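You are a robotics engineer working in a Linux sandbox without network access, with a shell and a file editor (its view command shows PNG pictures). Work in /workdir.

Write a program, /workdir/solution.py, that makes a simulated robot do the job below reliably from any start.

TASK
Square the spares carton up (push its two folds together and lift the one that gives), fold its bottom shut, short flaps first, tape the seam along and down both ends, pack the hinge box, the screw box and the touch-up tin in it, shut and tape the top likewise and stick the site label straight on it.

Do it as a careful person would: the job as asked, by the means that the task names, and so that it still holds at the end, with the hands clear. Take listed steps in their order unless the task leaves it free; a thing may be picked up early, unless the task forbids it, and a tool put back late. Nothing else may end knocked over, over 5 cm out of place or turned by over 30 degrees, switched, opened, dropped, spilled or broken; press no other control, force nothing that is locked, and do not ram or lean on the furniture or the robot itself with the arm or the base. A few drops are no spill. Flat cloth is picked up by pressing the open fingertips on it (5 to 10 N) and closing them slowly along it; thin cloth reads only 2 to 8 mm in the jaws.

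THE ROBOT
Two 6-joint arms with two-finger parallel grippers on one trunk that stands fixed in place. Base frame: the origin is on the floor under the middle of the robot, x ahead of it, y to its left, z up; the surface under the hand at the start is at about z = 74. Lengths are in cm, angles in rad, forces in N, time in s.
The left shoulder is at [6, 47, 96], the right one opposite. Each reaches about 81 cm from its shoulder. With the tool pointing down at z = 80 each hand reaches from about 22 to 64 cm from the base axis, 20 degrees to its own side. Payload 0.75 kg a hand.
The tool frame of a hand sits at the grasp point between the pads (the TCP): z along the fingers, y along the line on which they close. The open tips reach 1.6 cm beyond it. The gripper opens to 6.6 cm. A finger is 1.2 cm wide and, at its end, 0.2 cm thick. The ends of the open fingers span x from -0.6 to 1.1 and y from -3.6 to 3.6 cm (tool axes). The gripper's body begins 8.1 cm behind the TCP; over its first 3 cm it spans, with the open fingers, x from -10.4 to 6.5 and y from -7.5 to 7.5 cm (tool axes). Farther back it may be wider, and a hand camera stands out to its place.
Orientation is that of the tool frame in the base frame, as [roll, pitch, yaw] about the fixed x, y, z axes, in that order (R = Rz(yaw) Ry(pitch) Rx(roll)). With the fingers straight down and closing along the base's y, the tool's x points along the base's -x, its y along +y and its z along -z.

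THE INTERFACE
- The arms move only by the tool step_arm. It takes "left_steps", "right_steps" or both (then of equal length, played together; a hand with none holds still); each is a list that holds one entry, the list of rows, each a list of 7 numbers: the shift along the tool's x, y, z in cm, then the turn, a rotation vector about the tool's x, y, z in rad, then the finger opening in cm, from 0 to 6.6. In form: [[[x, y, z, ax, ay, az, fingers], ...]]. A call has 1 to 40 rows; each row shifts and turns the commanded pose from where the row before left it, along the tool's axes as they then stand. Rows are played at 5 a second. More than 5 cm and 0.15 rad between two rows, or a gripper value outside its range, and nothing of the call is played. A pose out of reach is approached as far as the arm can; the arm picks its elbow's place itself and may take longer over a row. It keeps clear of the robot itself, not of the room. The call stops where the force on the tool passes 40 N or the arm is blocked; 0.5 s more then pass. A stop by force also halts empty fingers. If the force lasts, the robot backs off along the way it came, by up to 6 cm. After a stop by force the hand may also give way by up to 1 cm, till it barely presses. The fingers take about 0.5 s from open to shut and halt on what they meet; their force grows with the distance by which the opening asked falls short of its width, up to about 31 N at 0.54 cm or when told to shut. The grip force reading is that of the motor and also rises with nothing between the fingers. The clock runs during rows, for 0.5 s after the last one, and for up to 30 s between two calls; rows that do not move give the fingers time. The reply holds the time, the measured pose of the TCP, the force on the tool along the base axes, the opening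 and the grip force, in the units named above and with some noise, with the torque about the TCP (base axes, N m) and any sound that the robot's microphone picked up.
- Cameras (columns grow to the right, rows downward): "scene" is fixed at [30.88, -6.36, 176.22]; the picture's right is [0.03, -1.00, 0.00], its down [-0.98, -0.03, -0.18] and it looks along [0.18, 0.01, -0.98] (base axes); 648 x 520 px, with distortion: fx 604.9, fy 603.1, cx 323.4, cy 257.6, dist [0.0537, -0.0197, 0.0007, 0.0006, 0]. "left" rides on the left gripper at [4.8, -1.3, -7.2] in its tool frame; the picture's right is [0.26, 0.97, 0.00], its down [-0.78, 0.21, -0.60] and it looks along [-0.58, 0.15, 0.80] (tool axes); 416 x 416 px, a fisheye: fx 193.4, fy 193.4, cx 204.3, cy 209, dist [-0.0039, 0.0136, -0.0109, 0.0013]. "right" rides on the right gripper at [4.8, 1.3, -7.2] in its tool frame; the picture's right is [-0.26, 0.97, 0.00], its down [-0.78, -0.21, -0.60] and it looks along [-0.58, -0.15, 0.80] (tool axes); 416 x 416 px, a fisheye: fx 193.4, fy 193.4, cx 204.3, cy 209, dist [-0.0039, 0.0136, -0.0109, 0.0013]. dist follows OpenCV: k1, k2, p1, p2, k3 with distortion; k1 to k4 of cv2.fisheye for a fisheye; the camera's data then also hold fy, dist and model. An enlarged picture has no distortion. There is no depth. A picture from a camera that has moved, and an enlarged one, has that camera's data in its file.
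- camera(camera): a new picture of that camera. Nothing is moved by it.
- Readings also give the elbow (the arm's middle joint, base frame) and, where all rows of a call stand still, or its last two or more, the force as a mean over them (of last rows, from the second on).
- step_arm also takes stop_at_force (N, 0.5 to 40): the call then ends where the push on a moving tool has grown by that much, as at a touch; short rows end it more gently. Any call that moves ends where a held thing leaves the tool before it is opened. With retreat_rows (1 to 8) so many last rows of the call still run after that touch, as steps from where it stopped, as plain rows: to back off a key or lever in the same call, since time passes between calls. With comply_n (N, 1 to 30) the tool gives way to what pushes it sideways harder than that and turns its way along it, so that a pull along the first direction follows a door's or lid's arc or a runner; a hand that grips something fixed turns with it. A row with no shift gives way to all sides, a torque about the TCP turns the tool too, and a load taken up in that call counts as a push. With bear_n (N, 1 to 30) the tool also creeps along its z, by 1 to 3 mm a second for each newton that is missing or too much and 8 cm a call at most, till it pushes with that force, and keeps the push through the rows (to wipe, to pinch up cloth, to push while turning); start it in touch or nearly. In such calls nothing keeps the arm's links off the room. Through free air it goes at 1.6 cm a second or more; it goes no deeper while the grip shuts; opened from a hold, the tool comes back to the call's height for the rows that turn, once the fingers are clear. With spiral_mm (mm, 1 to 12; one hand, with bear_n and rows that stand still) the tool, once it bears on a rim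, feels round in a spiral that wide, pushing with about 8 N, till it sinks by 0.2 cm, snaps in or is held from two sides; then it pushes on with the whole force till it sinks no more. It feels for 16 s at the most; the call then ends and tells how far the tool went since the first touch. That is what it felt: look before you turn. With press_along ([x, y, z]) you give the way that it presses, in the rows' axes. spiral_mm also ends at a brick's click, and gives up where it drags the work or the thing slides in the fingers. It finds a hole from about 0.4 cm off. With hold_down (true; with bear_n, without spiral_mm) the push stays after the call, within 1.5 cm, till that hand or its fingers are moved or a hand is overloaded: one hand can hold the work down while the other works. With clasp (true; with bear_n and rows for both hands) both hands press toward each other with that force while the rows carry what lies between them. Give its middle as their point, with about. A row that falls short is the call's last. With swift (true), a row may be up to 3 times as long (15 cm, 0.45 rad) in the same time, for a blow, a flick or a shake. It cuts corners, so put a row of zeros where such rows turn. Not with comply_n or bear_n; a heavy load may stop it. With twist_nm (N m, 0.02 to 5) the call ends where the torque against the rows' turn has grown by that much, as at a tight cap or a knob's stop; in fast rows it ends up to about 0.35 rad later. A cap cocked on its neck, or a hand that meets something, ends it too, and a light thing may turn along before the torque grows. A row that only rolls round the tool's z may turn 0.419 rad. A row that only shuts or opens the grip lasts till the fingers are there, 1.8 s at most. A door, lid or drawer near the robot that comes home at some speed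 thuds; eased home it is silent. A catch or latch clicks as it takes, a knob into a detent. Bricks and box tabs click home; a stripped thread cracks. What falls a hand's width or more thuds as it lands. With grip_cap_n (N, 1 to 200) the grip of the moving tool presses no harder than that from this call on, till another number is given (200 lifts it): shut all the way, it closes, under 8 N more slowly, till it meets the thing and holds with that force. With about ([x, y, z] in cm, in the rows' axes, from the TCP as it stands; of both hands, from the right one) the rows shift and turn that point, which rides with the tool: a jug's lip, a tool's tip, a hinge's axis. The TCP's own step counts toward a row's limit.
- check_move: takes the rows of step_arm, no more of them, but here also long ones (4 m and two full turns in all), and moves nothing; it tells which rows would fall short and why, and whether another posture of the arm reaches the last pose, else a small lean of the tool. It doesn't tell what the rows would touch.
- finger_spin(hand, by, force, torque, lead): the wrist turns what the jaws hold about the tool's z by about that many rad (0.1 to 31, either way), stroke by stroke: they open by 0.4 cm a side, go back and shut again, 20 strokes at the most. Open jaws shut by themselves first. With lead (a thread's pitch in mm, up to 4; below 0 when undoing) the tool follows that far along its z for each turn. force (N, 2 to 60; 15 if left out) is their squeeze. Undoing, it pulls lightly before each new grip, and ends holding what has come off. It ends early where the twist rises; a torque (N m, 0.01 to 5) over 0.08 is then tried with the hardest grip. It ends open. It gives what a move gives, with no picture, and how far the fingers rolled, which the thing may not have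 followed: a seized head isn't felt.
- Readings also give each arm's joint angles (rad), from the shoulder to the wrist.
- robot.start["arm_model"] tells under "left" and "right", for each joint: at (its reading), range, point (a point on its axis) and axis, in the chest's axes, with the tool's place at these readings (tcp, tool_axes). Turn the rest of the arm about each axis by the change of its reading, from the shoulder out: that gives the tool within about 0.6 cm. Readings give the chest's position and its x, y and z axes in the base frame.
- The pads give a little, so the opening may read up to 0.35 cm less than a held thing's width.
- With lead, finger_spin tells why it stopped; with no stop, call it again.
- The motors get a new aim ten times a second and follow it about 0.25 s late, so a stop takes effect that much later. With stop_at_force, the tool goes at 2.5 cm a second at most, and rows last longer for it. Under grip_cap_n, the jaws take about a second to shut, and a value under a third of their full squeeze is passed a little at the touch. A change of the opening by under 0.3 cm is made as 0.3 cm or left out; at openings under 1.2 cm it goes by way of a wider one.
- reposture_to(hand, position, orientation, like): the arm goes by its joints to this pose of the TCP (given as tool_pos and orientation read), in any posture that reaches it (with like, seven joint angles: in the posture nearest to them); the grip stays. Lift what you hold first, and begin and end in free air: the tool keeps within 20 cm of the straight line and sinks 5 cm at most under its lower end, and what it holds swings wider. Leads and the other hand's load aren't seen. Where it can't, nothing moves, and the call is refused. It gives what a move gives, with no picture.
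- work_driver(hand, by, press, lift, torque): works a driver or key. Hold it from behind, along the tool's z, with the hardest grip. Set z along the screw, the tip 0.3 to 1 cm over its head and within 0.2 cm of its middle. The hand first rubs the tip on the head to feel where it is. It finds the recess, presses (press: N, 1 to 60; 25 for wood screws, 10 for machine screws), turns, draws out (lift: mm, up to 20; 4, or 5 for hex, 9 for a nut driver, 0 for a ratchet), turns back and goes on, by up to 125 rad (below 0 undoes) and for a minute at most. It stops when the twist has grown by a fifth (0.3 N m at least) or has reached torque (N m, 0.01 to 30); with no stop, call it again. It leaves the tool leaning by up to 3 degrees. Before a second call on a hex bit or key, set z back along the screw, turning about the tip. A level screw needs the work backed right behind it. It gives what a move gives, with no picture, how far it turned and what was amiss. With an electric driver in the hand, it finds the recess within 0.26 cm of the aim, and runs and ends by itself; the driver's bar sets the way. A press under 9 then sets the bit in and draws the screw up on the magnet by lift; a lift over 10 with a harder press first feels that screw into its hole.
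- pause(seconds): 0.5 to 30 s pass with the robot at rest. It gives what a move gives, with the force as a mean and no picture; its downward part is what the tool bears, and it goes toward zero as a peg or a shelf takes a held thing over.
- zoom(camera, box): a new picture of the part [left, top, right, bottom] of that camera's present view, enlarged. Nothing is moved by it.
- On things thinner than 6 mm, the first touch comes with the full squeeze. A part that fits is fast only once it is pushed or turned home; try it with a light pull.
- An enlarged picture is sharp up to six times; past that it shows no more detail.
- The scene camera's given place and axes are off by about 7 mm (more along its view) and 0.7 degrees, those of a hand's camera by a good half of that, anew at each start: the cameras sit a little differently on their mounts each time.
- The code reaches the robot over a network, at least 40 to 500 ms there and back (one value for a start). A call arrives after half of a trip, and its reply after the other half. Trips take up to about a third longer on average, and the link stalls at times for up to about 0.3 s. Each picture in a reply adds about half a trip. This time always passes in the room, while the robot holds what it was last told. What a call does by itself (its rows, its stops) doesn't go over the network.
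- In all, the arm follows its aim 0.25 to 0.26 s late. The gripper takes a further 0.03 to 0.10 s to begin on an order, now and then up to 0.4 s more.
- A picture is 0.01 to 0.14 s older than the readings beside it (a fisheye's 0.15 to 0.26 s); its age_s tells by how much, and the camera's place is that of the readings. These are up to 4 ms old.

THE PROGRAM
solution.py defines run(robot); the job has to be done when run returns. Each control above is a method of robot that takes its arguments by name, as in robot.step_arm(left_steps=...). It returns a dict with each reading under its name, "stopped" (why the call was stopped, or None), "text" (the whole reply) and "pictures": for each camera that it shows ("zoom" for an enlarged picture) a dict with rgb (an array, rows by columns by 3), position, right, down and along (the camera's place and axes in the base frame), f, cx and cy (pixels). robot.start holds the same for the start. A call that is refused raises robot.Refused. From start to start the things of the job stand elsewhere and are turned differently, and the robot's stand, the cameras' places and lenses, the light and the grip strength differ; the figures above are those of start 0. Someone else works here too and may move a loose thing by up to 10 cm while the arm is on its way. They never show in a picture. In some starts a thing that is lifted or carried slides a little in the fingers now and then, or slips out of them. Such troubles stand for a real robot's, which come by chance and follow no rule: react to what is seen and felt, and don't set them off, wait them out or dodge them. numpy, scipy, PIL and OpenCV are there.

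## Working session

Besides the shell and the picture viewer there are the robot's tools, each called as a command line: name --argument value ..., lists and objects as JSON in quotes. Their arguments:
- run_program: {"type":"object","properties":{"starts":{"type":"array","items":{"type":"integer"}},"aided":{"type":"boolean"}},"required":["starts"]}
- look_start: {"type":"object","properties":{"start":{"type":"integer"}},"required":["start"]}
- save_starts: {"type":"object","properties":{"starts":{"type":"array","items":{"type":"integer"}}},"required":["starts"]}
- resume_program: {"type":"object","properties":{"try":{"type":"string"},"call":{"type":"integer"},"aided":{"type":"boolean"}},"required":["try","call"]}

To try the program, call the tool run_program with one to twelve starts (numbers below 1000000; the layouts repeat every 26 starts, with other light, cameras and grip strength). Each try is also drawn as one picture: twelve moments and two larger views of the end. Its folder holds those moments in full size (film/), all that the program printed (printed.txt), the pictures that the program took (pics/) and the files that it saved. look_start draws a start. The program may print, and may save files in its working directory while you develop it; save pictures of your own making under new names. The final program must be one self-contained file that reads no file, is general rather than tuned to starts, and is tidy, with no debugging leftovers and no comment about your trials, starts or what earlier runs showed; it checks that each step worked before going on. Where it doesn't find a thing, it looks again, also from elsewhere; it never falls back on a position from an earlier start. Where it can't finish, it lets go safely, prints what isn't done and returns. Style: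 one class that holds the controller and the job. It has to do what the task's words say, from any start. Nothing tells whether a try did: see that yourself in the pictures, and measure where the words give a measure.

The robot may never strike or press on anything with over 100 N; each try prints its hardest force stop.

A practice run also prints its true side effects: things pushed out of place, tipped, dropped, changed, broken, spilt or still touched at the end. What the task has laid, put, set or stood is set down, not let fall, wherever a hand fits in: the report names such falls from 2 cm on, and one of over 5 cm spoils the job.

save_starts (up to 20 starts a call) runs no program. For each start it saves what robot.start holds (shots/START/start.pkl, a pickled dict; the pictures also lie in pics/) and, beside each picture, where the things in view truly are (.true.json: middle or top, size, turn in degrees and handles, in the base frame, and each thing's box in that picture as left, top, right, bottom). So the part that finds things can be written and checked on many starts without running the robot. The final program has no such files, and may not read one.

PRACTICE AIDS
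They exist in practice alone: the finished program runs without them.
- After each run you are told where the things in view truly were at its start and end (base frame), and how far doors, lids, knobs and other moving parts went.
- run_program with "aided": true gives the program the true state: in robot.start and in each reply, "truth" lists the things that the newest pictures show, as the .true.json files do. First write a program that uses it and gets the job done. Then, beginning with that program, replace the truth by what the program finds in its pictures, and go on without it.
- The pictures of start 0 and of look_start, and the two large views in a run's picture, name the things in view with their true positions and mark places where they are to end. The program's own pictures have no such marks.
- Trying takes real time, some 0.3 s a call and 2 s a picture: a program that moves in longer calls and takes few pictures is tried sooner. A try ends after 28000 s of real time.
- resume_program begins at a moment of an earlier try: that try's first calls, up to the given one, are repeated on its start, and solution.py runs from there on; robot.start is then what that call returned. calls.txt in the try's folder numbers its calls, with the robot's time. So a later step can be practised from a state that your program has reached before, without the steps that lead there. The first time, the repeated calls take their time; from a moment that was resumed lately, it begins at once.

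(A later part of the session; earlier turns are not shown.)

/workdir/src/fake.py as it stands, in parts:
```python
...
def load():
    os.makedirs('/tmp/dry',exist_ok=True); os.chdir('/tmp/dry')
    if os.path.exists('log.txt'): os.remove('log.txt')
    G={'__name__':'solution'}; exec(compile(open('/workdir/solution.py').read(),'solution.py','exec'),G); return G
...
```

run_program --starts '[31,45,47,49,37,38,42,32,35,28,46,41]' --aided true

```text
start 31: the program ran to its end; ended at 134 s after 71 calls; force stops 0; side effects: none; picture: runs/059_start31/film.png
truly, at the start (base frame, cm): spares carton middle [37.1, -19.2, 74.2], turned -88.0 degrees; hinge box middle [44.0, 6.7, 75.8], turned -87.0 degrees; spares carton inside top [32.7, -19.3, 82.8], turned -88.0 degrees; screw box middle [33.9, 4.1, 75.9], turned -132.0 degrees; touch-up tin middle [36.5, 21.0, 76.0], turned 161.0 degrees; site label middle [52.0, 13.2, 81.5], turned -87.0 degrees; spares carton left wall middle [37.0, -15.6, 74.9], turned to 2.0 degrees (shut 90.0, open 0.0); spares carton left top flap middle [46.0, -15.3, 74.9], turned to 0.0 degrees (shut 90.0, open 0.0); spares carton left bottom flap middle [28.0, -15.9, 74.9], turned to 0.0 degrees (shut 90.0, open 0.0); spares carton front top flap middle [46.5, -18.8, 74.2], turned to 0.0 degrees (shut 90.0, open 0.0); spares carton front bottom flap middle [27.7, -19.5, 74.2], turned to 0.0 degrees (shut 90.0, open 0.0); spares carton back wall middle [37.7, -36.1, 75.2], turned to 178.0 degrees (shut 90.0, open 0.0); label feeder middle [54.6, 13.3, 77.7], turned -87.0 degrees; spares carton back top flap middle [47.1, -35.8, 75.2], turned to 0.0 degrees (shut 90.0, open 0.0); spares carton back bottom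 flap middle [28.3, -36.4, 75.2], turned to 0.0 degrees (shut 90.0, open 0.0); carton leaflet middle [72.6, -13.4, 87.3], turned -91.0 degrees
truly, at the end (base frame, cm): hinge box middle [44.0, 6.7, 75.8], turned -87.0 degrees; spares carton inside top [32.7, -19.3, 82.8], turned -88.0 degrees; screw box middle [33.9, 4.1, 75.9], turned -132.0 degrees; touch-up tin middle [36.5, 21.0, 76.0], turned 161.0 degrees; site label middle [52.0, 13.2, 81.5], turned -87.0 degrees; spares carton back bottom flap middle [28.3, -36.4, 75.2], turned to 0.0 degrees (shut 90.0, open 0.0); spares carton back wall middle [37.7, -36.1, 75.2], turned to 178.0 degrees (shut 90.0, open 0.0); spares carton back top flap middle [47.1, -35.8, 75.2], turned to 0.0 degrees (shut 90.0, open 0.0); red tape gun middle [52.2, -57.2, 76.9], turned 18.0 degrees
truly, parts that move: spares carton left wall turns from 90 (shut) to 0 (open) degrees: 2 at the start, 2 to 2 on the way, 2 at the end; spares carton left top flap turns from 90 (shut) to 0 (open) degrees: 0 at the start, 0 to 0 on the way, 0 at the end; spares carton left bottom flap turns from 90 (shut) to 0 (open) degrees: 0 at the start, 0 to 0 on the way, 0 at the end; spares carton front top flap turns from 90 (shut) to 0 (open) degrees: 0 at the start, 0 to 0 on the way, 0 at the end; spares carton front bottom flap turns from 90 (shut) to 0 (open) degrees: 0 at the start, 0 to 0 on the way, 0 at the end; spares carton back wall turns from 90 (shut) to 0 (open) degrees: 178 at the start, 178 to 178 on the way, 178 at the end; spares carton back top flap turns from 90 (shut) to 0 (open) degrees: 0 at the start, 0 to 0 on the way, 0 at the end; spares carton back bottom flap turns from 90 (shut) to 0 (open) degrees: 0 at the start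, 0 to 0 on the way, 0 at the end

start 45: the program ran to its end; ended at 120 s after 71 calls; force stops 0; side effects: none; picture: runs/059_start45/film.png
truly, at the start (base frame, cm): hinge box middle [38.9, 14.6, 75.8], turned -115.0 degrees; spares carton inside top [33.0, -17.3, 82.8], turned -106.0 degrees; screw box middle [39.3, 0.7, 75.9], turned -79.0 degrees; touch-up tin middle [28.7, 2.1, 76.0], turned 103.0 degrees; site label middle [51.7, 8.0, 81.5], turned -82.0 degrees; spares carton left wall middle [38.3, -15.1, 74.9], turned to 2.0 degrees (shut 90.0, open 0.0); spares carton left bottom flap middle [29.6, -12.7, 74.9], turned to 0.0 degrees (shut 90.0, open 0.0); spares carton front bottom flap middle [28.3, -15.9, 74.2], turned to 0.0 degrees (shut 90.0, open 0.0); spares carton left top flap middle [47.0, -17.5, 74.9], turned to 0.0 degrees (shut 90.0, open 0.0); spares carton front top flap middle [46.4, -21.0, 74.2], turned to 0.0 degrees (shut 90.0, open 0.0); spares carton back wall middle [32.7, -34.8, 75.2], turned to 178.0 degrees (shut 90.0, open 0.0); spares carton back bottom flap middle [23.7, -32.3, 75.2], turned to 0.0 degrees (shut 90.0, open 0.0); spares carton back top flap middle [41.8, -37.4, 75.2], turned to 0.0 degrees (shut 90.0, open 0.0); label feeder middle [54.3, 8.4, 77.7], turned -82.0 degrees
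truly, at the end (base frame, cm): hinge box middle [38.9, 14.6, 75.8], turned -115.0 degrees; spares carton inside top [33.0, -17.3, 82.8], turned -106.0 degrees; screw box middle [39.3, 0.7, 75.9], turned -79.0 degrees; touch-up tin middle [28.7, 2.1, 76.0], turned 103.0 degrees; site label middle [51.7, 8.0, 81.5], turned -82.0 degrees; spares carton back wall middle [32.7, -34.8, 75.2], turned to 178.0 degrees (shut 90.0, open 0.0); red tape gun middle [43.0, -56.9, 76.9], turned 0.0 degrees; spares carton back top flap middle [41.8, -37.4, 75.2], turned to 0.0 degrees (shut 90.0, open 0.0); spares carton back bottom flap middle [23.7, -32.3, 75.2], turned to 0.0 degrees (shut 90.0, open 0.0)
truly, parts that move: spares carton left wall turns from 90 (shut) to 0 (open) degrees: 2 at the start, 2 to 2 on the way, 2 at the end; spares carton left bottom flap turns from 90 (shut) to 0 (open) degrees: 0 at the start, 0 to 0 on the way, 0 at the end; spares carton front bottom flap turns from 90 (shut) to 0 (open) degrees: 0 at the start, 0 to 0 on the way, 0 at the end; spares carton left top flap turns from 90 (shut) to 0 (open) degrees: 0 at the start, 0 to 0 on the way, 0 at the end; spares carton front top flap turns from 90 (shut) to 0 (open) degrees: 0 at the start, 0 to 0 on the way, 0 at the end; spares carton back wall turns from 90 (shut) to 0 (open) degrees: 178 at the start, 178 to 178 on the way, 178 at the end; spares carton back bottom flap turns from 90 (shut) to 0 (open) degrees: 0 at the start, 0 to 0 on the way, 0 at the end; spares carton back top flap turns from 90 (shut) to 0 (open) degrees: 0 at the start, 0 to 0 on the way, 0 at the end

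start 47: the program ran to its end; ended at 133 s after 72 calls; force stops 0; side effects: none; picture: runs/059_start47/film.png
truly, at the start (base frame, cm): hinge box middle [43.1, 3.4, 75.8], turned 21.0 degrees; spares carton inside top [40.5, -16.5, 82.8], turned -90.0 degrees; screw box middle [30.5, -0.3, 75.9], turned -119.0 degrees; touch-up tin middle [29.7, 16.7, 76.0], turned 47.0 degrees; site label middle [55.5, 8.0, 81.5], turned -90.0 degrees; spares carton left bottom flap middle [36.0, -13.0, 74.9], turned to 0.0 degrees (shut 90.0, open 0.0); label feeder middle [58.1, 8.0, 77.7], turned -90.0 degrees; spares carton front bottom flap middle [35.6, -16.5, 74.2], turned to 0.0 degrees (shut 90.0, open 0.0); spares carton left wall middle [45.0, -13.0, 74.9], turned to 2.0 degrees (shut 90.0, open 0.0); spares carton back bottom flap middle [35.6, -33.5, 75.2], turned to 0.0 degrees (shut 90.0, open 0.0); spares carton left top flap middle [54.0, -13.0, 74.9], turned to 0.0 degrees (shut 90.0, open 0.0); spares carton back wall middle [45.0, -33.5, 75.2], turned to 178.0 degrees (shut 90.0, open 0.0); spares carton front top flap middle [54.4, -16.5, 74.2], turned to 0.0 degrees (shut 90.0, open 0.0); spares carton back top flap middle [54.4, -33.5, 75.2], turned to 0.0 degrees (shut 90.0, open 0.0)
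truly, at the end (base frame, cm): spares carton middle [45.0, -16.5, 74.2], turned -90.0 degrees; hinge box middle [43.1, 3.4, 75.8], turned 21.0 degrees; spares carton inside top [40.5, -16.5, 82.8], turned -90.0 degrees; screw box middle [30.5, -0.3, 75.9], turned -119.0 degrees; touch-up tin middle [29.7, 16.7, 76.0], turned 47.0 degrees; site label middle [55.5, 8.0, 81.5], turned -90.0 degrees; spares carton back bottom flap middle [35.6, -33.5, 75.2], turned to 0.0 degrees (shut 90.0, open 0.0); red tape gun middle [45.9, -58.3, 76.9], turned 5.0 degrees; spares carton back wall middle [45.0, -33.5, 75.2], turned to 178.0 degrees (shut 90.0, open 0.0); spares carton back top flap middle [54.4, -33.5, 75.2], turned to 0.0 degrees (shut 90.0, open 0.0)
truly, parts that move: spares carton left bottom flap turns from 90 (shut) to 0 (open) degrees: 0 at the start, 0 to 0 on the way, 0 at the end; spares carton front bottom flap turns from 90 (shut) to 0 (open) degrees: 0 at the start, 0 to 0 on the way, 0 at the end; spares carton left wall turns from 90 (shut) to 0 (open) degrees: 2 at the start, 2 to 2 on the way, 2 at the end; spares carton back bottom flap turns from 90 (shut) to 0 (open) degrees: 0 at the start, 0 to 0 on the way, 0 at the end; spares carton left top flap turns from 90 (shut) to 0 (open) degrees: 0 at the start, 0 to 0 on the way, 0 at the end; spares carton back wall turns from 90 (shut) to 0 (open) degrees: 178 at the start, 178 to 178 on the way, 178 at the end; spares carton front top flap turns from 90 (shut) to 0 (open) degrees: 0 at the start, 0 to 0 on the way, 0 at the end; spares carton back top flap turns from 90 (shut) to 0 (open) degrees: 0 at the start, 0 to 0 on the way, 0 at the end

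start 49: the program ran to its end; ended at 130 s after 67 calls; force stops 0; side effects: none; picture: runs/059_start49/film.png
truly, at the start (base frame, cm): hinge box middle [42.7, 7.1, 75.8], turned 93.0 degrees; spares carton inside top [48.6, -24.8, 82.8], turned -126.0 degrees; screw box middle [35.7, -7.7, 75.9], turned -65.0 degrees; touch-up tin middle [32.4, 5.1, 76.0], turned 14.0 degrees; site label middle [55.9, 1.4, 81.5], turned -95.0 degrees; spares carton back bottom flap middle [34.6, -35.6, 75.2], turned to 0.0 degrees (shut 90.0, open 0.0); spares carton front bottom flap middle [44.6, -21.9, 74.2], turned to 0.0 degrees (shut 90.0, open 0.0); spares carton left bottom flap middle [47.0, -19.2, 74.9], turned to 0.0 degrees (shut 90.0, open 0.0); spares carton right bottom flap middle [32.8, -38.6, 74.5], turned to -0.0 degrees (shut 90.0, open 0.0); label feeder middle [58.5, 1.2, 77.7], turned -95.0 degrees; spares carton back wall middle [42.2, -41.1, 75.2], turned to 178.0 degrees (shut 90.0, open 0.0); spares carton left wall middle [54.3, -24.5, 74.9], turned to 2.0 degrees (shut 90.0, open 0.0); spares carton back top flap middle [49.8, -46.6, 75.2], turned to 0.0 degrees (shut 90.0, open 0.0); spares carton front top flap middle [59.8, -32.9, 74.2], turned to 0.0 degrees (shut 90.0, open 0.0); spares carton left top flap middle [61.5, -29.9, 74.9], turned to 0.0 degrees (shut 90.0, open 0.0)
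truly, at the end (base frame, cm): spares carton middle [52.2, -27.4, 74.2], turned -126.0 degrees; hinge box middle [42.7, 7.1, 75.8], turned 93.0 degrees; spares carton inside top [48.6, -24.8, 82.8], turned -126.0 degrees; screw box middle [35.7, -7.7, 75.9], turned -65.0 degrees; touch-up tin middle [32.4, 5.1, 76.0], turned 14.0 degrees; site label middle [55.9, 1.4, 81.5], turned -95.0 degrees; spares carton right bottom flap middle [32.8, -38.6, 74.5], turned to -0.0 degrees (shut 90.0, open 0.0); spares carton back bottom flap middle [34.6, -35.6, 75.2], turned to 0.0 degrees (shut 90.0, open 0.0); spares carton back wall middle [42.2, -41.1, 75.2], turned to 178.0 degrees (shut 90.0, open 0.0); spares carton back top flap middle [49.8, -46.6, 75.2], turned to 0.0 degrees (shut 90.0, open 0.0)
truly, parts that move: spares carton back bottom flap turns from 90 (shut) to 0 (open) degrees: 0 at the start, 0 to 0 on the way, 0 at the end; spares carton front bottom flap turns from 90 (shut) to 0 (open) degrees: 0 at the start, 0 to 0 on the way, 0 at the end; spares carton left bottom flap turns from 90 (shut) to 0 (open) degrees: 0 at the start, 0 to 0 on the way, 0 at the end; spares carton right bottom flap turns from 90 (shut) to 0 (open) degrees: -0 at the start, -0 to -0 on the way, -0 at the end; spares carton back wall turns from 90 (shut) to 0 (open) degrees: 178 at the start, 178 to 178 on the way, 178 at the end; spares carton left wall turns from 90 (shut) to 0 (open) degrees: 2 at the start, 2 to 2 on the way, 2 at the end; spares carton back top flap turns from 90 (shut) to 0 (open) degrees: 0 at the start, 0 to 0 on the way, 0 at the end; spares carton front top flap turns from 90 (shut) to 0 (open) degrees: 0 at the start, 0 to 0 on the way, 0 at the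 end

start 37: the program ran to its end; ended at 124 s after 70 calls; force stops 0; side effects: none; picture: runs/059_start37/film.png
truly, at the start (base frame, cm): hinge box middle [43.4, 10.5, 75.8], turned 118.0 degrees; spares carton inside top [39.7, -15.2, 82.8], turned -102.0 degrees; screw box middle [31.7, 4.6, 75.9], turned 148.0 degrees; touch-up tin middle [32.2, 16.3, 76.0], turned 82.0 degrees; site label middle [62.6, 4.6, 81.5], turned -55.0 degrees; spares carton back bottom flap middle [31.3, -30.8, 75.2], turned to 0.0 degrees (shut 90.0, open 0.0); spares carton front bottom flap middle [34.8, -14.2, 74.2], turned to 0.0 degrees (shut 90.0, open 0.0); spares carton left bottom flap middle [36.0, -10.9, 74.9], turned to 0.0 degrees (shut 90.0, open 0.0); spares carton back wall middle [40.5, -32.8, 75.2], turned to 178.0 degrees (shut 90.0, open 0.0); spares carton left wall middle [44.7, -12.7, 74.9], turned to 2.0 degrees (shut 90.0, open 0.0); spares carton back top flap middle [49.7, -34.7, 75.2], turned to 0.0 degrees (shut 90.0, open 0.0); spares carton front top flap middle [53.2, -18.1, 74.2], turned to 0.0 degrees (shut 90.0, open 0.0); spares carton left top flap middle [53.5, -14.6, 74.9], turned to 0.0 degrees (shut 90.0, open 0.0); label feeder middle [64.7, 6.1, 77.7], turned -55.0 degrees; carton leaflet middle [70.5, -26.5, 87.3], turned -92.0 degrees
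truly, at the end (base frame, cm): spares carton middle [44.0, -16.2, 74.2], turned -102.0 degrees; hinge box middle [43.4, 10.5, 75.8], turned 118.0 degrees; spares carton inside top [39.7, -15.2, 82.8], turned -102.0 degrees; screw box middle [31.7, 4.6, 75.9], turned 148.0 degrees; touch-up tin middle [32.2, 16.3, 76.0], turned 82.0 degrees; site label middle [62.6, 4.6, 81.5], turned -55.0 degrees; spares carton back bottom flap middle [31.3, -30.8, 75.2], turned to 0.0 degrees (shut 90.0, open 0.0); spares carton back wall middle [40.5, -32.8, 75.2], turned to 178.0 degrees (shut 90.0, open 0.0); spares carton back top flap middle [49.7, -34.7, 75.2], turned to 0.0 degrees (shut 90.0, open 0.0); red tape gun middle [55.5, -57.0, 76.9], turned -1.0 degrees
truly, parts that move: spares carton back bottom flap turns from 90 (shut) to 0 (open) degrees: 0 at the start, 0 to 0 on the way, 0 at the end; spares carton front bottom flap turns from 90 (shut) to 0 (open) degrees: 0 at the start, 0 to 0 on the way, 0 at the end; spares carton left bottom flap turns from 90 (shut) to 0 (open) degrees: 0 at the start, 0 to 0 on the way, 0 at the end; spares carton back wall turns from 90 (shut) to 0 (open) degrees: 178 at the start, 178 to 178 on the way, 178 at the end; spares carton left wall turns from 90 (shut) to 0 (open) degrees: 2 at the start, 2 to 2 on the way, 2 at the end; spares carton back top flap turns from 90 (shut) to 0 (open) degrees: 0 at the start, 0 to 0 on the way, 0 at the end; spares carton front top flap turns from 90 (shut) to 0 (open) degrees: 0 at the start, 0 to 0 on the way, 0 at the end; spares carton left top flap turns from 90 (shut) to 0 (open) degrees: 0 at the start, 0 to 0 on the way, 0 at the end

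start 38: the program ran to its end; ended at 157 s after 63 calls; force stops 0; side effects: none; picture: runs/059_start38/film.png
truly, at the start (base frame, cm): spares carton middle [54.9, -19.5, 74.2], turned -91.0 degrees; hinge box middle [45.2, 0.5, 75.8], turned -90.0 degrees; spares carton inside top [50.4, -19.5, 82.8], turned -91.0 degrees; screw box middle [47.3, 12.0, 75.9], turned -82.0 degrees; touch-up tin middle [57.3, 18.2, 76.0], turned -37.0 degrees; site label middle [63.1, 5.3, 81.5], turned -111.0 degrees; spares carton left bottom flap middle [45.9, -15.9, 74.9], turned to 0.0 degrees (shut 90.0, open 0.0); spares carton front bottom flap middle [45.5, -19.4, 74.2], turned to 0.0 degrees (shut 90.0, open 0.0); spares carton left wall middle [54.9, -16.0, 74.9], turned to 2.0 degrees (shut 90.0, open 0.0); spares carton back bottom flap middle [45.2, -36.4, 75.2], turned to 0.0 degrees (shut 90.0, open 0.0); label feeder middle [65.6, 4.4, 77.7], turned -111.0 degrees; spares carton back wall middle [54.6, -36.5, 75.2], turned to 178.0 degrees (shut 90.0, open 0.0); spares carton left top flap middle [63.9, -16.2, 74.9], turned to 0.0 degrees (shut 90.0, open 0.0); spares carton front top flap middle [64.3, -19.7, 74.2], turned to 0.0 degrees (shut 90.0, open 0.0)
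truly, at the end (base frame, cm): spares carton middle [54.9, -19.5, 74.2], turned -91.0 degrees; hinge box middle [45.2, 0.5, 75.8], turned -90.0 degrees; spares carton inside top [50.4, -19.5, 82.8], turned -91.0 degrees; screw box middle [47.3, 12.0, 75.9], turned -82.0 degrees; touch-up tin middle [57.3, 18.2, 76.0], turned -37.0 degrees; site label middle [63.1, 5.3, 81.5], turned -111.0 degrees; spares carton back bottom flap middle [45.2, -36.4, 75.2], turned to 0.0 degrees (shut 90.0, open 0.0); spares carton back wall middle [54.6, -36.5, 75.2], turned to 178.0 degrees (shut 90.0, open 0.0)
truly, parts that move: spares carton left bottom flap turns from 90 (shut) to 0 (open) degrees: 0 at the start, 0 to 0 on the way, 0 at the end; spares carton front bottom flap turns from 90 (shut) to 0 (open) degrees: 0 at the start, 0 to 0 on the way, 0 at the end; spares carton left wall turns from 90 (shut) to 0 (open) degrees: 2 at the start, 2 to 2 on the way, 2 at the end; spares carton back bottom flap turns from 90 (shut) to 0 (open) degrees: 0 at the start, 0 to 0 on the way, 0 at the end; spares carton back wall turns from 90 (shut) to 0 (open) degrees: 178 at the start, 178 to 178 on the way, 178 at the end; spares carton left top flap turns from 90 (shut) to 0 (open) degrees: 0 at the start, 0 to 0 on the way, 0 at the end; spares carton front top flap turns from 90 (shut) to 0 (open) degrees: 0 at the start, 0 to 0 on the way, 0 at the end; spares carton back top flap turns from 90 (shut) to 0 (open) degrees: 0 at the start, 0 to 0 on the way, 0 at the end

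start 42: the program ran to its end; ended at 118 s after 71 calls; force stops 0; side effects: none; picture: runs/059_start42/film.png
truly, at the start (base frame, cm): spares carton middle [33.0, -15.0, 74.2], turned -53.0 degrees; hinge box middle [41.6, 27.8, 75.8], turned 26.0 degrees; spares carton inside top [29.5, -17.7, 82.8], turned -53.0 degrees; screw box middle [29.2, 3.8, 75.9], turned 88.0 degrees; touch-up tin middle [32.7, 12.1, 76.0], turned -63.0 degrees; site label middle [56.3, 9.8, 81.5], turned -58.0 degrees; spares carton left wall middle [30.9, -12.2, 74.9], turned to 2.0 degrees (shut 90.0, open 0.0); spares carton back wall middle [43.3, -28.6, 75.2], turned to 178.0 degrees (shut 90.0, open 0.0); spares carton front bottom flap middle [25.6, -20.7, 74.2], turned to 0.0 degrees (shut 90.0, open 0.0); spares carton left bottom flap middle [23.8, -17.6, 74.9], turned to 0.0 degrees (shut 90.0, open 0.0); spares carton back bottom flap middle [35.8, -34.2, 75.2], turned to 0.0 degrees (shut 90.0, open 0.0); spares carton front top flap middle [40.5, -9.4, 74.2], turned to 0.0 degrees (shut 90.0, open 0.0); spares carton left top flap middle [38.1, -6.8, 74.9], turned to 0.0 degrees (shut 90.0, open 0.0); spares carton back top flap middle [50.8, -22.9, 75.2], turned to 0.0 degrees (shut 90.0, open 0.0); label feeder middle [58.5, 11.2, 77.7], turned -58.0 degrees; red tape gun middle [40.3, -57.1, 76.9], turned 16.0 degrees
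truly, at the end (base frame, cm): hinge box middle [41.6, 27.8, 75.8], turned 26.0 degrees; spares carton inside top [29.5, -17.7, 82.8], turned -53.0 degrees; screw box middle [29.2, 3.8, 75.9], turned 88.0 degrees; touch-up tin middle [32.7, 12.1, 76.0], turned -63.0 degrees; site label middle [56.3, 9.8, 81.5], turned -58.0 degrees; red tape gun middle [40.3, -57.1, 76.9], turned 16.0 degrees; spares carton back bottom flap middle [35.8, -34.2, 75.2], turned to 0.0 degrees (shut 90.0, open 0.0); spares carton back wall middle [43.3, -28.6, 75.2], turned to 178.0 degrees (shut 90.0, open 0.0)
truly, parts that move: spares carton left wall turns from 90 (shut) to 0 (open) degrees: 2 at the start, 2 to 2 on the way, 2 at the end; spares carton back wall turns from 90 (shut) to 0 (open) degrees: 178 at the start, 178 to 178 on the way, 178 at the end; spares carton front bottom flap turns from 90 (shut) to 0 (open) degrees: 0 at the start, 0 to 0 on the way, 0 at the end; spares carton left bottom flap turns from 90 (shut) to 0 (open) degrees: 0 at the start, 0 to 0 on the way, 0 at the end; spares carton back bottom flap turns from 90 (shut) to 0 (open) degrees: 0 at the start, 0 to 0 on the way, 0 at the end; spares carton front top flap turns from 90 (shut) to 0 (open) degrees: 0 at the start, 0 to 0 on the way, 0 at the end; spares carton left top flap turns from 90 (shut) to 0 (open) degrees: 0 at the start, 0 to 0 on the way, 0 at the end; spares carton back top flap turns from 90 (shut) to 0 (open) degrees: 0 at the start, 0 to 0 on the way, 0 at the end

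start 32: the program ran to its end; ended at 132 s after 71 calls; force stops 0; side effects: none; picture: runs/059_start32/film.png
truly, at the start (base frame, cm): spares carton middle [39.3, -18.7, 74.2], turned -63.0 degrees; hinge box middle [47.2, 8.5, 75.8], turned 71.0 degrees; spares carton inside top [35.3, -20.7, 82.8], turned -63.0 degrees; screw box middle [38.0, 4.7, 75.9], turned 178.0 degrees; touch-up tin middle [33.2, 17.1, 76.0], turned 60.0 degrees; site label middle [60.2, 9.5, 81.5], turned -90.0 degrees; spares carton back wall middle [47.0, -33.9, 75.2], turned to 178.0 degrees (shut 90.0, open 0.0); spares carton back bottom flap middle [38.6, -38.1, 75.2], turned to 0.0 degrees (shut 90.0, open 0.0); spares carton back top flap middle [55.3, -29.6, 75.2], turned to 0.0 degrees (shut 90.0, open 0.0); spares carton front bottom flap middle [30.9, -23.0, 74.2], turned to 0.0 degrees (shut 90.0, open 0.0); spares carton left wall middle [37.7, -15.6, 74.9], turned to 2.0 degrees (shut 90.0, open 0.0); spares carton left bottom flap middle [29.7, -19.7, 74.9], turned to 0.0 degrees (shut 90.0, open 0.0); spares carton front top flap middle [47.6, -14.5, 74.2], turned to 0.0 degrees (shut 90.0, open 0.0); spares carton left top flap middle [45.7, -11.5, 74.9], turned to 0.0 degrees (shut 90.0, open 0.0); red tape gun middle [42.5, -60.5, 76.9], turned 6.0 degrees
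truly, at the end (base frame, cm): spares carton middle [39.3, -18.7, 74.2], turned -63.0 degrees; hinge box middle [47.2, 8.5, 75.8], turned 71.0 degrees; spares carton inside top [35.3, -20.7, 82.8], turned -63.0 degrees; screw box middle [38.0, 4.7, 75.9], turned 178.0 degrees; touch-up tin middle [33.2, 17.1, 76.0], turned 60.0 degrees; site label middle [60.2, 9.5, 81.5], turned -90.0 degrees; spares carton back bottom flap middle [38.6, -38.1, 75.2], turned to 0.0 degrees (shut 90.0, open 0.0); red tape gun middle [42.5, -60.5, 76.9], turned 6.0 degrees; spares carton back wall middle [47.0, -33.9, 75.2], turned to 178.0 degrees (shut 90.0, open 0.0); spares carton front bottom flap middle [30.9, -23.0, 74.2], turned to 0.0 degrees (shut 90.0, open 0.0)
truly, parts that move: spares carton back wall turns from 90 (shut) to 0 (open) degrees: 178 at the start, 178 to 178 on the way, 178 at the end; spares carton back bottom flap turns from 90 (shut) to 0 (open) degrees: 0 at the start, 0 to 0 on the way, 0 at the end; spares carton back top flap turns from 90 (shut) to 0 (open) degrees: 0 at the start, 0 to 0 on the way, 0 at the end; spares carton front bottom flap turns from 90 (shut) to 0 (open) degrees: 0 at the start, 0 to 0 on the way, 0 at the end; spares carton left wall turns from 90 (shut) to 0 (open) degrees: 2 at the start, 2 to 2 on the way, 2 at the end; spares carton left bottom flap turns from 90 (shut) to 0 (open) degrees: 0 at the start, 0 to 0 on the way, 0 at the end; spares carton front top flap turns from 90 (shut) to 0 (open) degrees: 0 at the start, 0 to 0 on the way, 0 at the end; spares carton left top flap turns from 90 (shut) to 0 (open) degrees: 0 at the start, 0 to 0 on the way, 0 at the end

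start 35: the program ran to its end; ended at 137 s after 71 calls; force stops 0; side effects: none; picture: runs/059_start35/film.png
truly, at the start (base frame, cm): spares carton middle [43.4, -3.6, 74.2], turned -106.0 degrees; hinge box middle [36.6, 25.3, 75.8], turned -12.0 degrees; spares carton inside top [39.2, -2.4, 82.8], turned -106.0 degrees; screw box middle [42.5, 33.8, 75.9], turned 91.0 degrees; touch-up tin middle [32.5, 34.3, 76.0], turned -15.0 degrees; site label middle [50.5, 23.0, 81.5], turned -90.0 degrees; spares carton left bottom flap middle [35.8, 2.3, 74.9], turned to 0.0 degrees (shut 90.0, open 0.0); spares carton front bottom flap middle [34.4, -1.0, 74.2], turned to 0.0 degrees (shut 90.0, open 0.0); spares carton back bottom flap middle [29.8, -17.3, 75.2], turned to 0.0 degrees (shut 90.0, open 0.0); spares carton left wall middle [44.4, -0.2, 74.9], turned to 2.0 degrees (shut 90.0, open 0.0); label feeder middle [53.1, 23.0, 77.7], turned -90.0 degrees; spares carton back wall middle [38.8, -19.9, 75.2], turned to 178.0 degrees (shut 90.0, open 0.0); spares carton left top flap middle [53.1, -2.7, 74.9], turned to 0.0 degrees (shut 90.0, open 0.0); spares carton front top flap middle [52.5, -6.1, 74.2], turned to 0.0 degrees (shut 90.0, open 0.0); spares carton back top flap middle [47.8, -22.5, 75.2], turned to 0.0 degrees (shut 90.0, open 0.0)
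truly, at the end (base frame, cm): hinge box middle [36.6, 25.3, 75.8], turned -12.0 degrees; spares carton inside top [39.2, -2.4, 82.8], turned -106.0 degrees; screw box middle [42.5, 33.8, 75.9], turned 91.0 degrees; touch-up tin middle [32.5, 34.3, 76.0], turned -15.0 degrees; site label middle [50.5, 23.0, 81.5], turned -90.0 degrees; red tape gun middle [40.9, -43.3, 76.9], turned 5.0 degrees; spares carton right wall middle [37.8, -23.3, 74.5], turned to 2.0 degrees (shut 90.0, open 0.0); spares carton right bottom flap middle [29.2, -20.8, 74.5], turned to -0.0 degrees (shut 90.0, open 0.0)
truly, parts that move: spares carton left bottom flap turns from 90 (shut) to 0 (open) degrees: 0 at the start, 0 to 0 on the way, 0 at the end; spares carton front bottom flap turns from 90 (shut) to 0 (open) degrees: 0 at the start, 0 to 0 on the way, 0 at the end; spares carton back bottom flap turns from 90 (shut) to 0 (open) degrees: 0 at the start, 0 to 0 on the way, 0 at the end; spares carton left wall turns from 90 (shut) to 0 (open) degrees: 2 at the start, 2 to 2 on the way, 2 at the end; spares carton back wall turns from 90 (shut) to 0 (open) degrees: 178 at the start, 178 to 178 on the way, 178 at the end; spares carton left top flap turns from 90 (shut) to 0 (open) degrees: 0 at the start, 0 to 0 on the way, 0 at the end; spares carton front top flap turns from 90 (shut) to 0 (open) degrees: 0 at the start, 0 to 0 on the way, 0 at the end; spares carton back top flap turns from 90 (shut) to 0 (open) degrees: 0 at the start, 0 to 0 on the way, 0 at the end

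start 28: the program ran to its end; ended at 122 s after 67 calls; force stops 0; side effects: none; picture: runs/059_start28/film.png
truly, at the start (base frame, cm): spares carton middle [35.9, -10.1, 74.2], turned -82.0 degrees; hinge box middle [44.5, 35.7, 75.8], turned 156.0 degrees; spares carton inside top [31.5, -10.7, 82.8], turned -82.0 degrees; screw box middle [32.9, 20.2, 75.9], turned -94.0 degrees; touch-up tin middle [55.7, 9.8, 76.0], turned 86.0 degrees; site label middle [53.5, 21.7, 81.5], turned -96.0 degrees; label feeder middle [56.1, 21.4, 77.7], turned -96.0 degrees; spares carton left bottom flap middle [26.6, -7.8, 74.9], turned to 0.0 degrees (shut 90.0, open 0.0); spares carton left wall middle [35.5, -6.6, 74.9], turned to 2.0 degrees (shut 90.0, open 0.0); spares carton front bottom flap middle [26.6, -11.4, 74.2], turned to 0.0 degrees (shut 90.0, open 0.0); spares carton left top flap middle [44.4, -5.5, 74.9], turned to 0.0 degrees (shut 90.0, open 0.0); spares carton front top flap middle [45.2, -8.9, 74.2], turned to 0.0 degrees (shut 90.0, open 0.0); spares carton back bottom flap middle [28.9, -28.2, 75.2], turned to 0.0 degrees (shut 90.0, open 0.0); spares carton back wall middle [38.2, -27.0, 75.2], turned to 178.0 degrees (shut 90.0, open 0.0); spares carton back top flap middle [47.5, -25.7, 75.2], turned to 0.0 degrees (shut 90.0, open 0.0)
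truly, at the end (base frame, cm): hinge box middle [44.5, 35.7, 75.8], turned 156.0 degrees; spares carton inside top [31.5, -10.7, 82.8], turned -82.0 degrees; screw box middle [32.9, 20.2, 75.9], turned -94.0 degrees; touch-up tin middle [55.7, 9.8, 76.0], turned 86.0 degrees; site label middle [53.5, 21.7, 81.5], turned -96.0 degrees; red tape gun middle [45.8, -47.9, 76.9], turned 27.0 degrees; spares carton back bottom flap middle [28.9, -28.2, 75.2], turned to 0.0 degrees (shut 90.0, open 0.0); spares carton back wall middle [38.2, -27.0, 75.2], turned to 178.0 degrees (shut 90.0, open 0.0); spares carton back top flap middle [47.5, -25.7, 75.2], turned to 0.0 degrees (shut 90.0, open 0.0)
truly, parts that move: spares carton left bottom flap turns from 90 (shut) to 0 (open) degrees: 0 at the start, 0 to 0 on the way, 0 at the end; spares carton left wall turns from 90 (shut) to 0 (open) degrees: 2 at the start, 2 to 2 on the way, 2 at the end; spares carton front bottom flap turns from 90 (shut) to 0 (open) degrees: 0 at the start, 0 to 0 on the way, 0 at the end; spares carton left top flap turns from 90 (shut) to 0 (open) degrees: 0 at the start, 0 to 0 on the way, 0 at the end; spares carton front top flap turns from 90 (shut) to 0 (open) degrees: 0 at the start, 0 to 0 on the way, 0 at the end; spares carton back bottom flap turns from 90 (shut) to 0 (open) degrees: 0 at the start, 0 to 0 on the way, 0 at the end; spares carton back wall turns from 90 (shut) to 0 (open) degrees: 178 at the start, 178 to 178 on the way, 178 at the end; spares carton back top flap turns from 90 (shut) to 0 (open) degrees: 0 at the start, 0 to 0 on the way, 0 at the end

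start 46: the program ran to its end; ended at 130 s after 71 calls; force stops 0; side effects: none; picture: runs/059_start46/film.png
truly, at the start (base frame, cm): spares carton middle [50.0, -6.5, 74.2], turned -90.0 degrees; hinge box middle [48.0, 17.5, 75.8], turned -87.0 degrees; spares carton inside top [45.5, -6.5, 82.8], turned -90.0 degrees; screw box middle [34.1, 11.5, 75.9], turned 170.0 degrees; touch-up tin middle [48.4, 30.3, 76.0], turned -25.0 degrees; site label middle [60.5, 18.0, 81.5], turned -90.0 degrees; spares carton back bottom flap middle [40.6, -23.5, 75.2], turned to 0.0 degrees (shut 90.0, open 0.0); spares carton front bottom flap middle [40.6, -6.5, 74.2], turned to 0.0 degrees (shut 90.0, open 0.0); spares carton back wall middle [50.0, -23.5, 75.2], turned to 178.0 degrees (shut 90.0, open 0.0); spares carton left bottom flap middle [41.0, -3.0, 74.9], turned to 0.0 degrees (shut 90.0, open 0.0); spares carton left wall middle [50.0, -3.0, 74.9], turned to 2.0 degrees (shut 90.0, open 0.0); spares carton back top flap middle [59.4, -23.5, 75.2], turned to 0.0 degrees (shut 90.0, open 0.0); spares carton front top flap middle [59.4, -6.5, 74.2], turned to 0.0 degrees (shut 90.0, open 0.0); spares carton left top flap middle [59.0, -3.0, 74.9], turned to 0.0 degrees (shut 90.0, open 0.0); red tape gun middle [50.9, -48.3, 76.9], turned 5.0 degrees; label feeder middle [63.1, 18.0, 77.7], turned -90.0 degrees
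truly, at the end (base frame, cm): spares carton middle [50.0, -6.5, 74.2], turned -90.0 degrees; hinge box middle [48.0, 17.5, 75.8], turned -87.0 degrees; spares carton inside top [45.5, -6.5, 82.8], turned -90.0 degrees; screw box middle [34.1, 11.5, 75.9], turned 170.0 degrees; touch-up tin middle [48.4, 30.3, 76.0], turned -25.0 degrees; site label middle [60.5, 18.0, 81.5], turned -90.0 degrees; red tape gun middle [50.9, -48.3, 76.9], turned 5.0 degrees; spares carton back bottom flap middle [40.6, -23.5, 75.2], turned to 0.0 degrees (shut 90.0, open 0.0)
truly, parts that move: spares carton back bottom flap turns from 90 (shut) to 0 (open) degrees: 0 at the start, 0 to 0 on the way, 0 at the end; spares carton front bottom flap turns from 90 (shut) to 0 (open) degrees: 0 at the start, 0 to 0 on the way, 0 at the end; spares carton back wall turns from 90 (shut) to 0 (open) degrees: 178 at the start, 178 to 178 on the way, 178 at the end; spares carton left bottom flap turns from 90 (shut) to 0 (open) degrees: 0 at the start, 0 to 0 on the way, 0 at the end; spares carton left wall turns from 90 (shut) to 0 (open) degrees: 2 at the start, 2 to 2 on the way, 2 at the end; spares carton back top flap turns from 90 (shut) to 0 (open) degrees: 0 at the start, 0 to 0 on the way, 0 at the end; spares carton front top flap turns from 90 (shut) to 0 (open) degrees: 0 at the start, 0 to 0 on the way, 0 at the end; spares carton left top flap turns from 90 (shut) to 0 (open) degrees: 0 at the start, 0 to 0 on the way, 0 at the end

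start 41: the program ran to its end; ended at 158 s after 71 calls; force stops 0; side effects: none; picture: runs/059_start41/film.png
truly, at the start (base frame, cm): spares carton middle [47.0, -7.5, 74.2], turned -85.0 degrees; hinge box middle [44.3, 14.7, 75.8], turned 9.0 degrees; spares carton inside top [42.6, -7.9, 82.8], turned -85.0 degrees; screw box middle [46.6, 26.7, 75.9], turned 173.0 degrees; touch-up tin middle [30.2, 13.4, 76.0], turned 10.0 degrees; site label middle [61.9, 16.9, 81.5], turned -109.0 degrees; spares carton left bottom flap middle [37.8, -4.8, 74.9], turned to 0.0 degrees (shut 90.0, open 0.0); spares carton front bottom flap middle [37.7, -8.3, 74.2], turned to 0.0 degrees (shut 90.0, open 0.0); spares carton back bottom flap middle [39.1, -25.2, 75.2], turned to 0.0 degrees (shut 90.0, open 0.0); spares carton left wall middle [46.7, -4.0, 74.9], turned to 2.0 degrees (shut 90.0, open 0.0); spares carton back wall middle [48.5, -24.4, 75.2], turned to 178.0 degrees (shut 90.0, open 0.0); spares carton left top flap middle [55.7, -3.2, 74.9], turned to 0.0 degrees (shut 90.0, open 0.0); spares carton front top flap middle [56.4, -6.7, 74.2], turned to 0.0 degrees (shut 90.0, open 0.0); spares carton back top flap middle [57.8, -23.6, 75.2], turned to 0.0 degrees (shut 90.0, open 0.0); label feeder middle [64.4, 16.1, 77.7], turned -109.0 degrees; red tape gun middle [46.2, -47.6, 76.9], turned 31.0 degrees
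truly, at the end (base frame, cm): spares carton middle [47.0, -7.5, 74.2], turned -85.0 degrees; hinge box middle [44.3, 14.7, 75.8], turned 9.0 degrees; spares carton inside top [42.6, -7.9, 82.8], turned -85.0 degrees; screw box middle [46.6, 26.7, 75.9], turned 173.0 degrees; touch-up tin middle [30.2, 13.4, 76.0], turned 10.0 degrees; site label middle [61.9, 16.9, 81.5], turned -109.0 degrees; red tape gun middle [46.2, -47.6, 76.9], turned 31.0 degrees; spares carton back bottom flap middle [39.1, -25.2, 75.2], turned to 0.0 degrees (shut 90.0, open 0.0)
truly, parts that move: spares carton left bottom flap turns from 90 (shut) to 0 (open) degrees: 0 at the start, 0 to 0 on the way, 0 at the end; spares carton front bottom flap turns from 90 (shut) to 0 (open) degrees: 0 at the start, 0 to 0 on the way, 0 at the end; spares carton back bottom flap turns from 90 (shut) to 0 (open) degrees: 0 at the start, 0 to 0 on the way, 0 at the end; spares carton left wall turns from 90 (shut) to 0 (open) degrees: 2 at the start, 2 to 2 on the way, 2 at the end; spares carton back wall turns from 90 (shut) to 0 (open) degrees: 178 at the start, 178 to 178 on the way, 178 at the end; spares carton left top flap turns from 90 (shut) to 0 (open) degrees: 0 at the start, 0 to 0 on the way, 0 at the end; spares carton front top flap turns from 90 (shut) to 0 (open) degrees: 0 at the start, 0 to 0 on the way, 0 at the end; spares carton back top flap turns from 90 (shut) to 0 (open) degrees: 0 at the start, 0 to 0 on the way, 0 at the end
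```

```bash
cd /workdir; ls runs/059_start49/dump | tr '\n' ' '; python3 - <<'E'
import pickle,glob,cv2,numpy as np
fs=sorted(glob.glob('/workdir/runs/059_start47/dump/*.pkl'))
ims=[cv2.resize(pickle.load(open(f,'rb'))['pic']['rgb'][...,::-1],(300,300),interpolation=cv2.INTER_AREA) for f in fs[:28]]
cv2.imwrite('/tmp/a.png',np.vstack([np.hstack(ims[i:i+7]) for i in range(0,28,7)]))
p=pickle.load(open(fs[-1],'rb'))['pic']; print({k:v for k,v in p.items() if k!='rgb'})
p=pickle.load(open(fs[0],'rb'))['pic']; print({k:v for k,v in p.items() if k!='rgb'})
p=pickle.load(open(fs[2],'rb'))['pic']; print({k:v for k,v in p.items() if k!='rgb'})
E
```

```text
0005_scene.pkl 0007_right.pkl 0009_right.pkl 0011_right.pkl 0013_right.pkl 0015_right.pkl 0017_right.pkl 0019_right.pkl 0021_right.pkl 0023_right.pkl 0025_right.pkl 0028_right.pkl 0032_left.pkl 0034_left.pkl 0036_left.pkl 0038_left.pkl 0040_left.pkl 0042_left.pkl 0044_left.pkl 0046_left.pkl 0048_left.pkl 0050_left.pkl 0052_left.pkl 0055_left.pkl 0059_left.pkl 0062_left.pkl 0064_scene.pkl 0065_scene.pkl 0066_scene.pkl 0067_scene.pkl {'position': array([ 30.77, -22.46, 175.63]), 'right': array([ 0.4168, -0.909 ,  0.    ]), 'down': array([-0.8964, -0.411 , -0.166 ]), 'along': array([ 0.1509,  0.0692, -0.9861]), 'f': 1165.0, 'cx': 32.8, 'cy': 20.4, 'age_s': 0.079}
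{'position': array([ 30.77, -22.46, 175.63]), 'right': array([ 0.4168, -0.909 ,  0.    ]), 'down': array([-0.8964, -0.411 , -0.166 ]), 'along': array([ 0.1509,  0.0692, -0.9861]), 'f': 605.6, 'cx': 323.4, 'cy': 257.6, 'fy': 603.9, 'dist': array([ 0.0537, -0.0197,  0.0007,  0.0006,  0.    ]), 'model': 'radial', 'age_s': 0.101}
{'position': array([ 40.7 , -19.78, 101.2 ]), 'right': array([-0.9348, -0.3498, -0.0628]), 'down': array([-0.3262,  0.9145, -0.2392]), 'along': array([ 0.141 , -0.2031, -0.9689]), 'f': 193.4, 'cx': 204.3, 'cy': 209.0, 'fy': 193.4, 'dist': array([-0.0039,  0.0136, -0.0109,  0.0013]), 'model': 'fisheye', 'age_s': 0.207}
```

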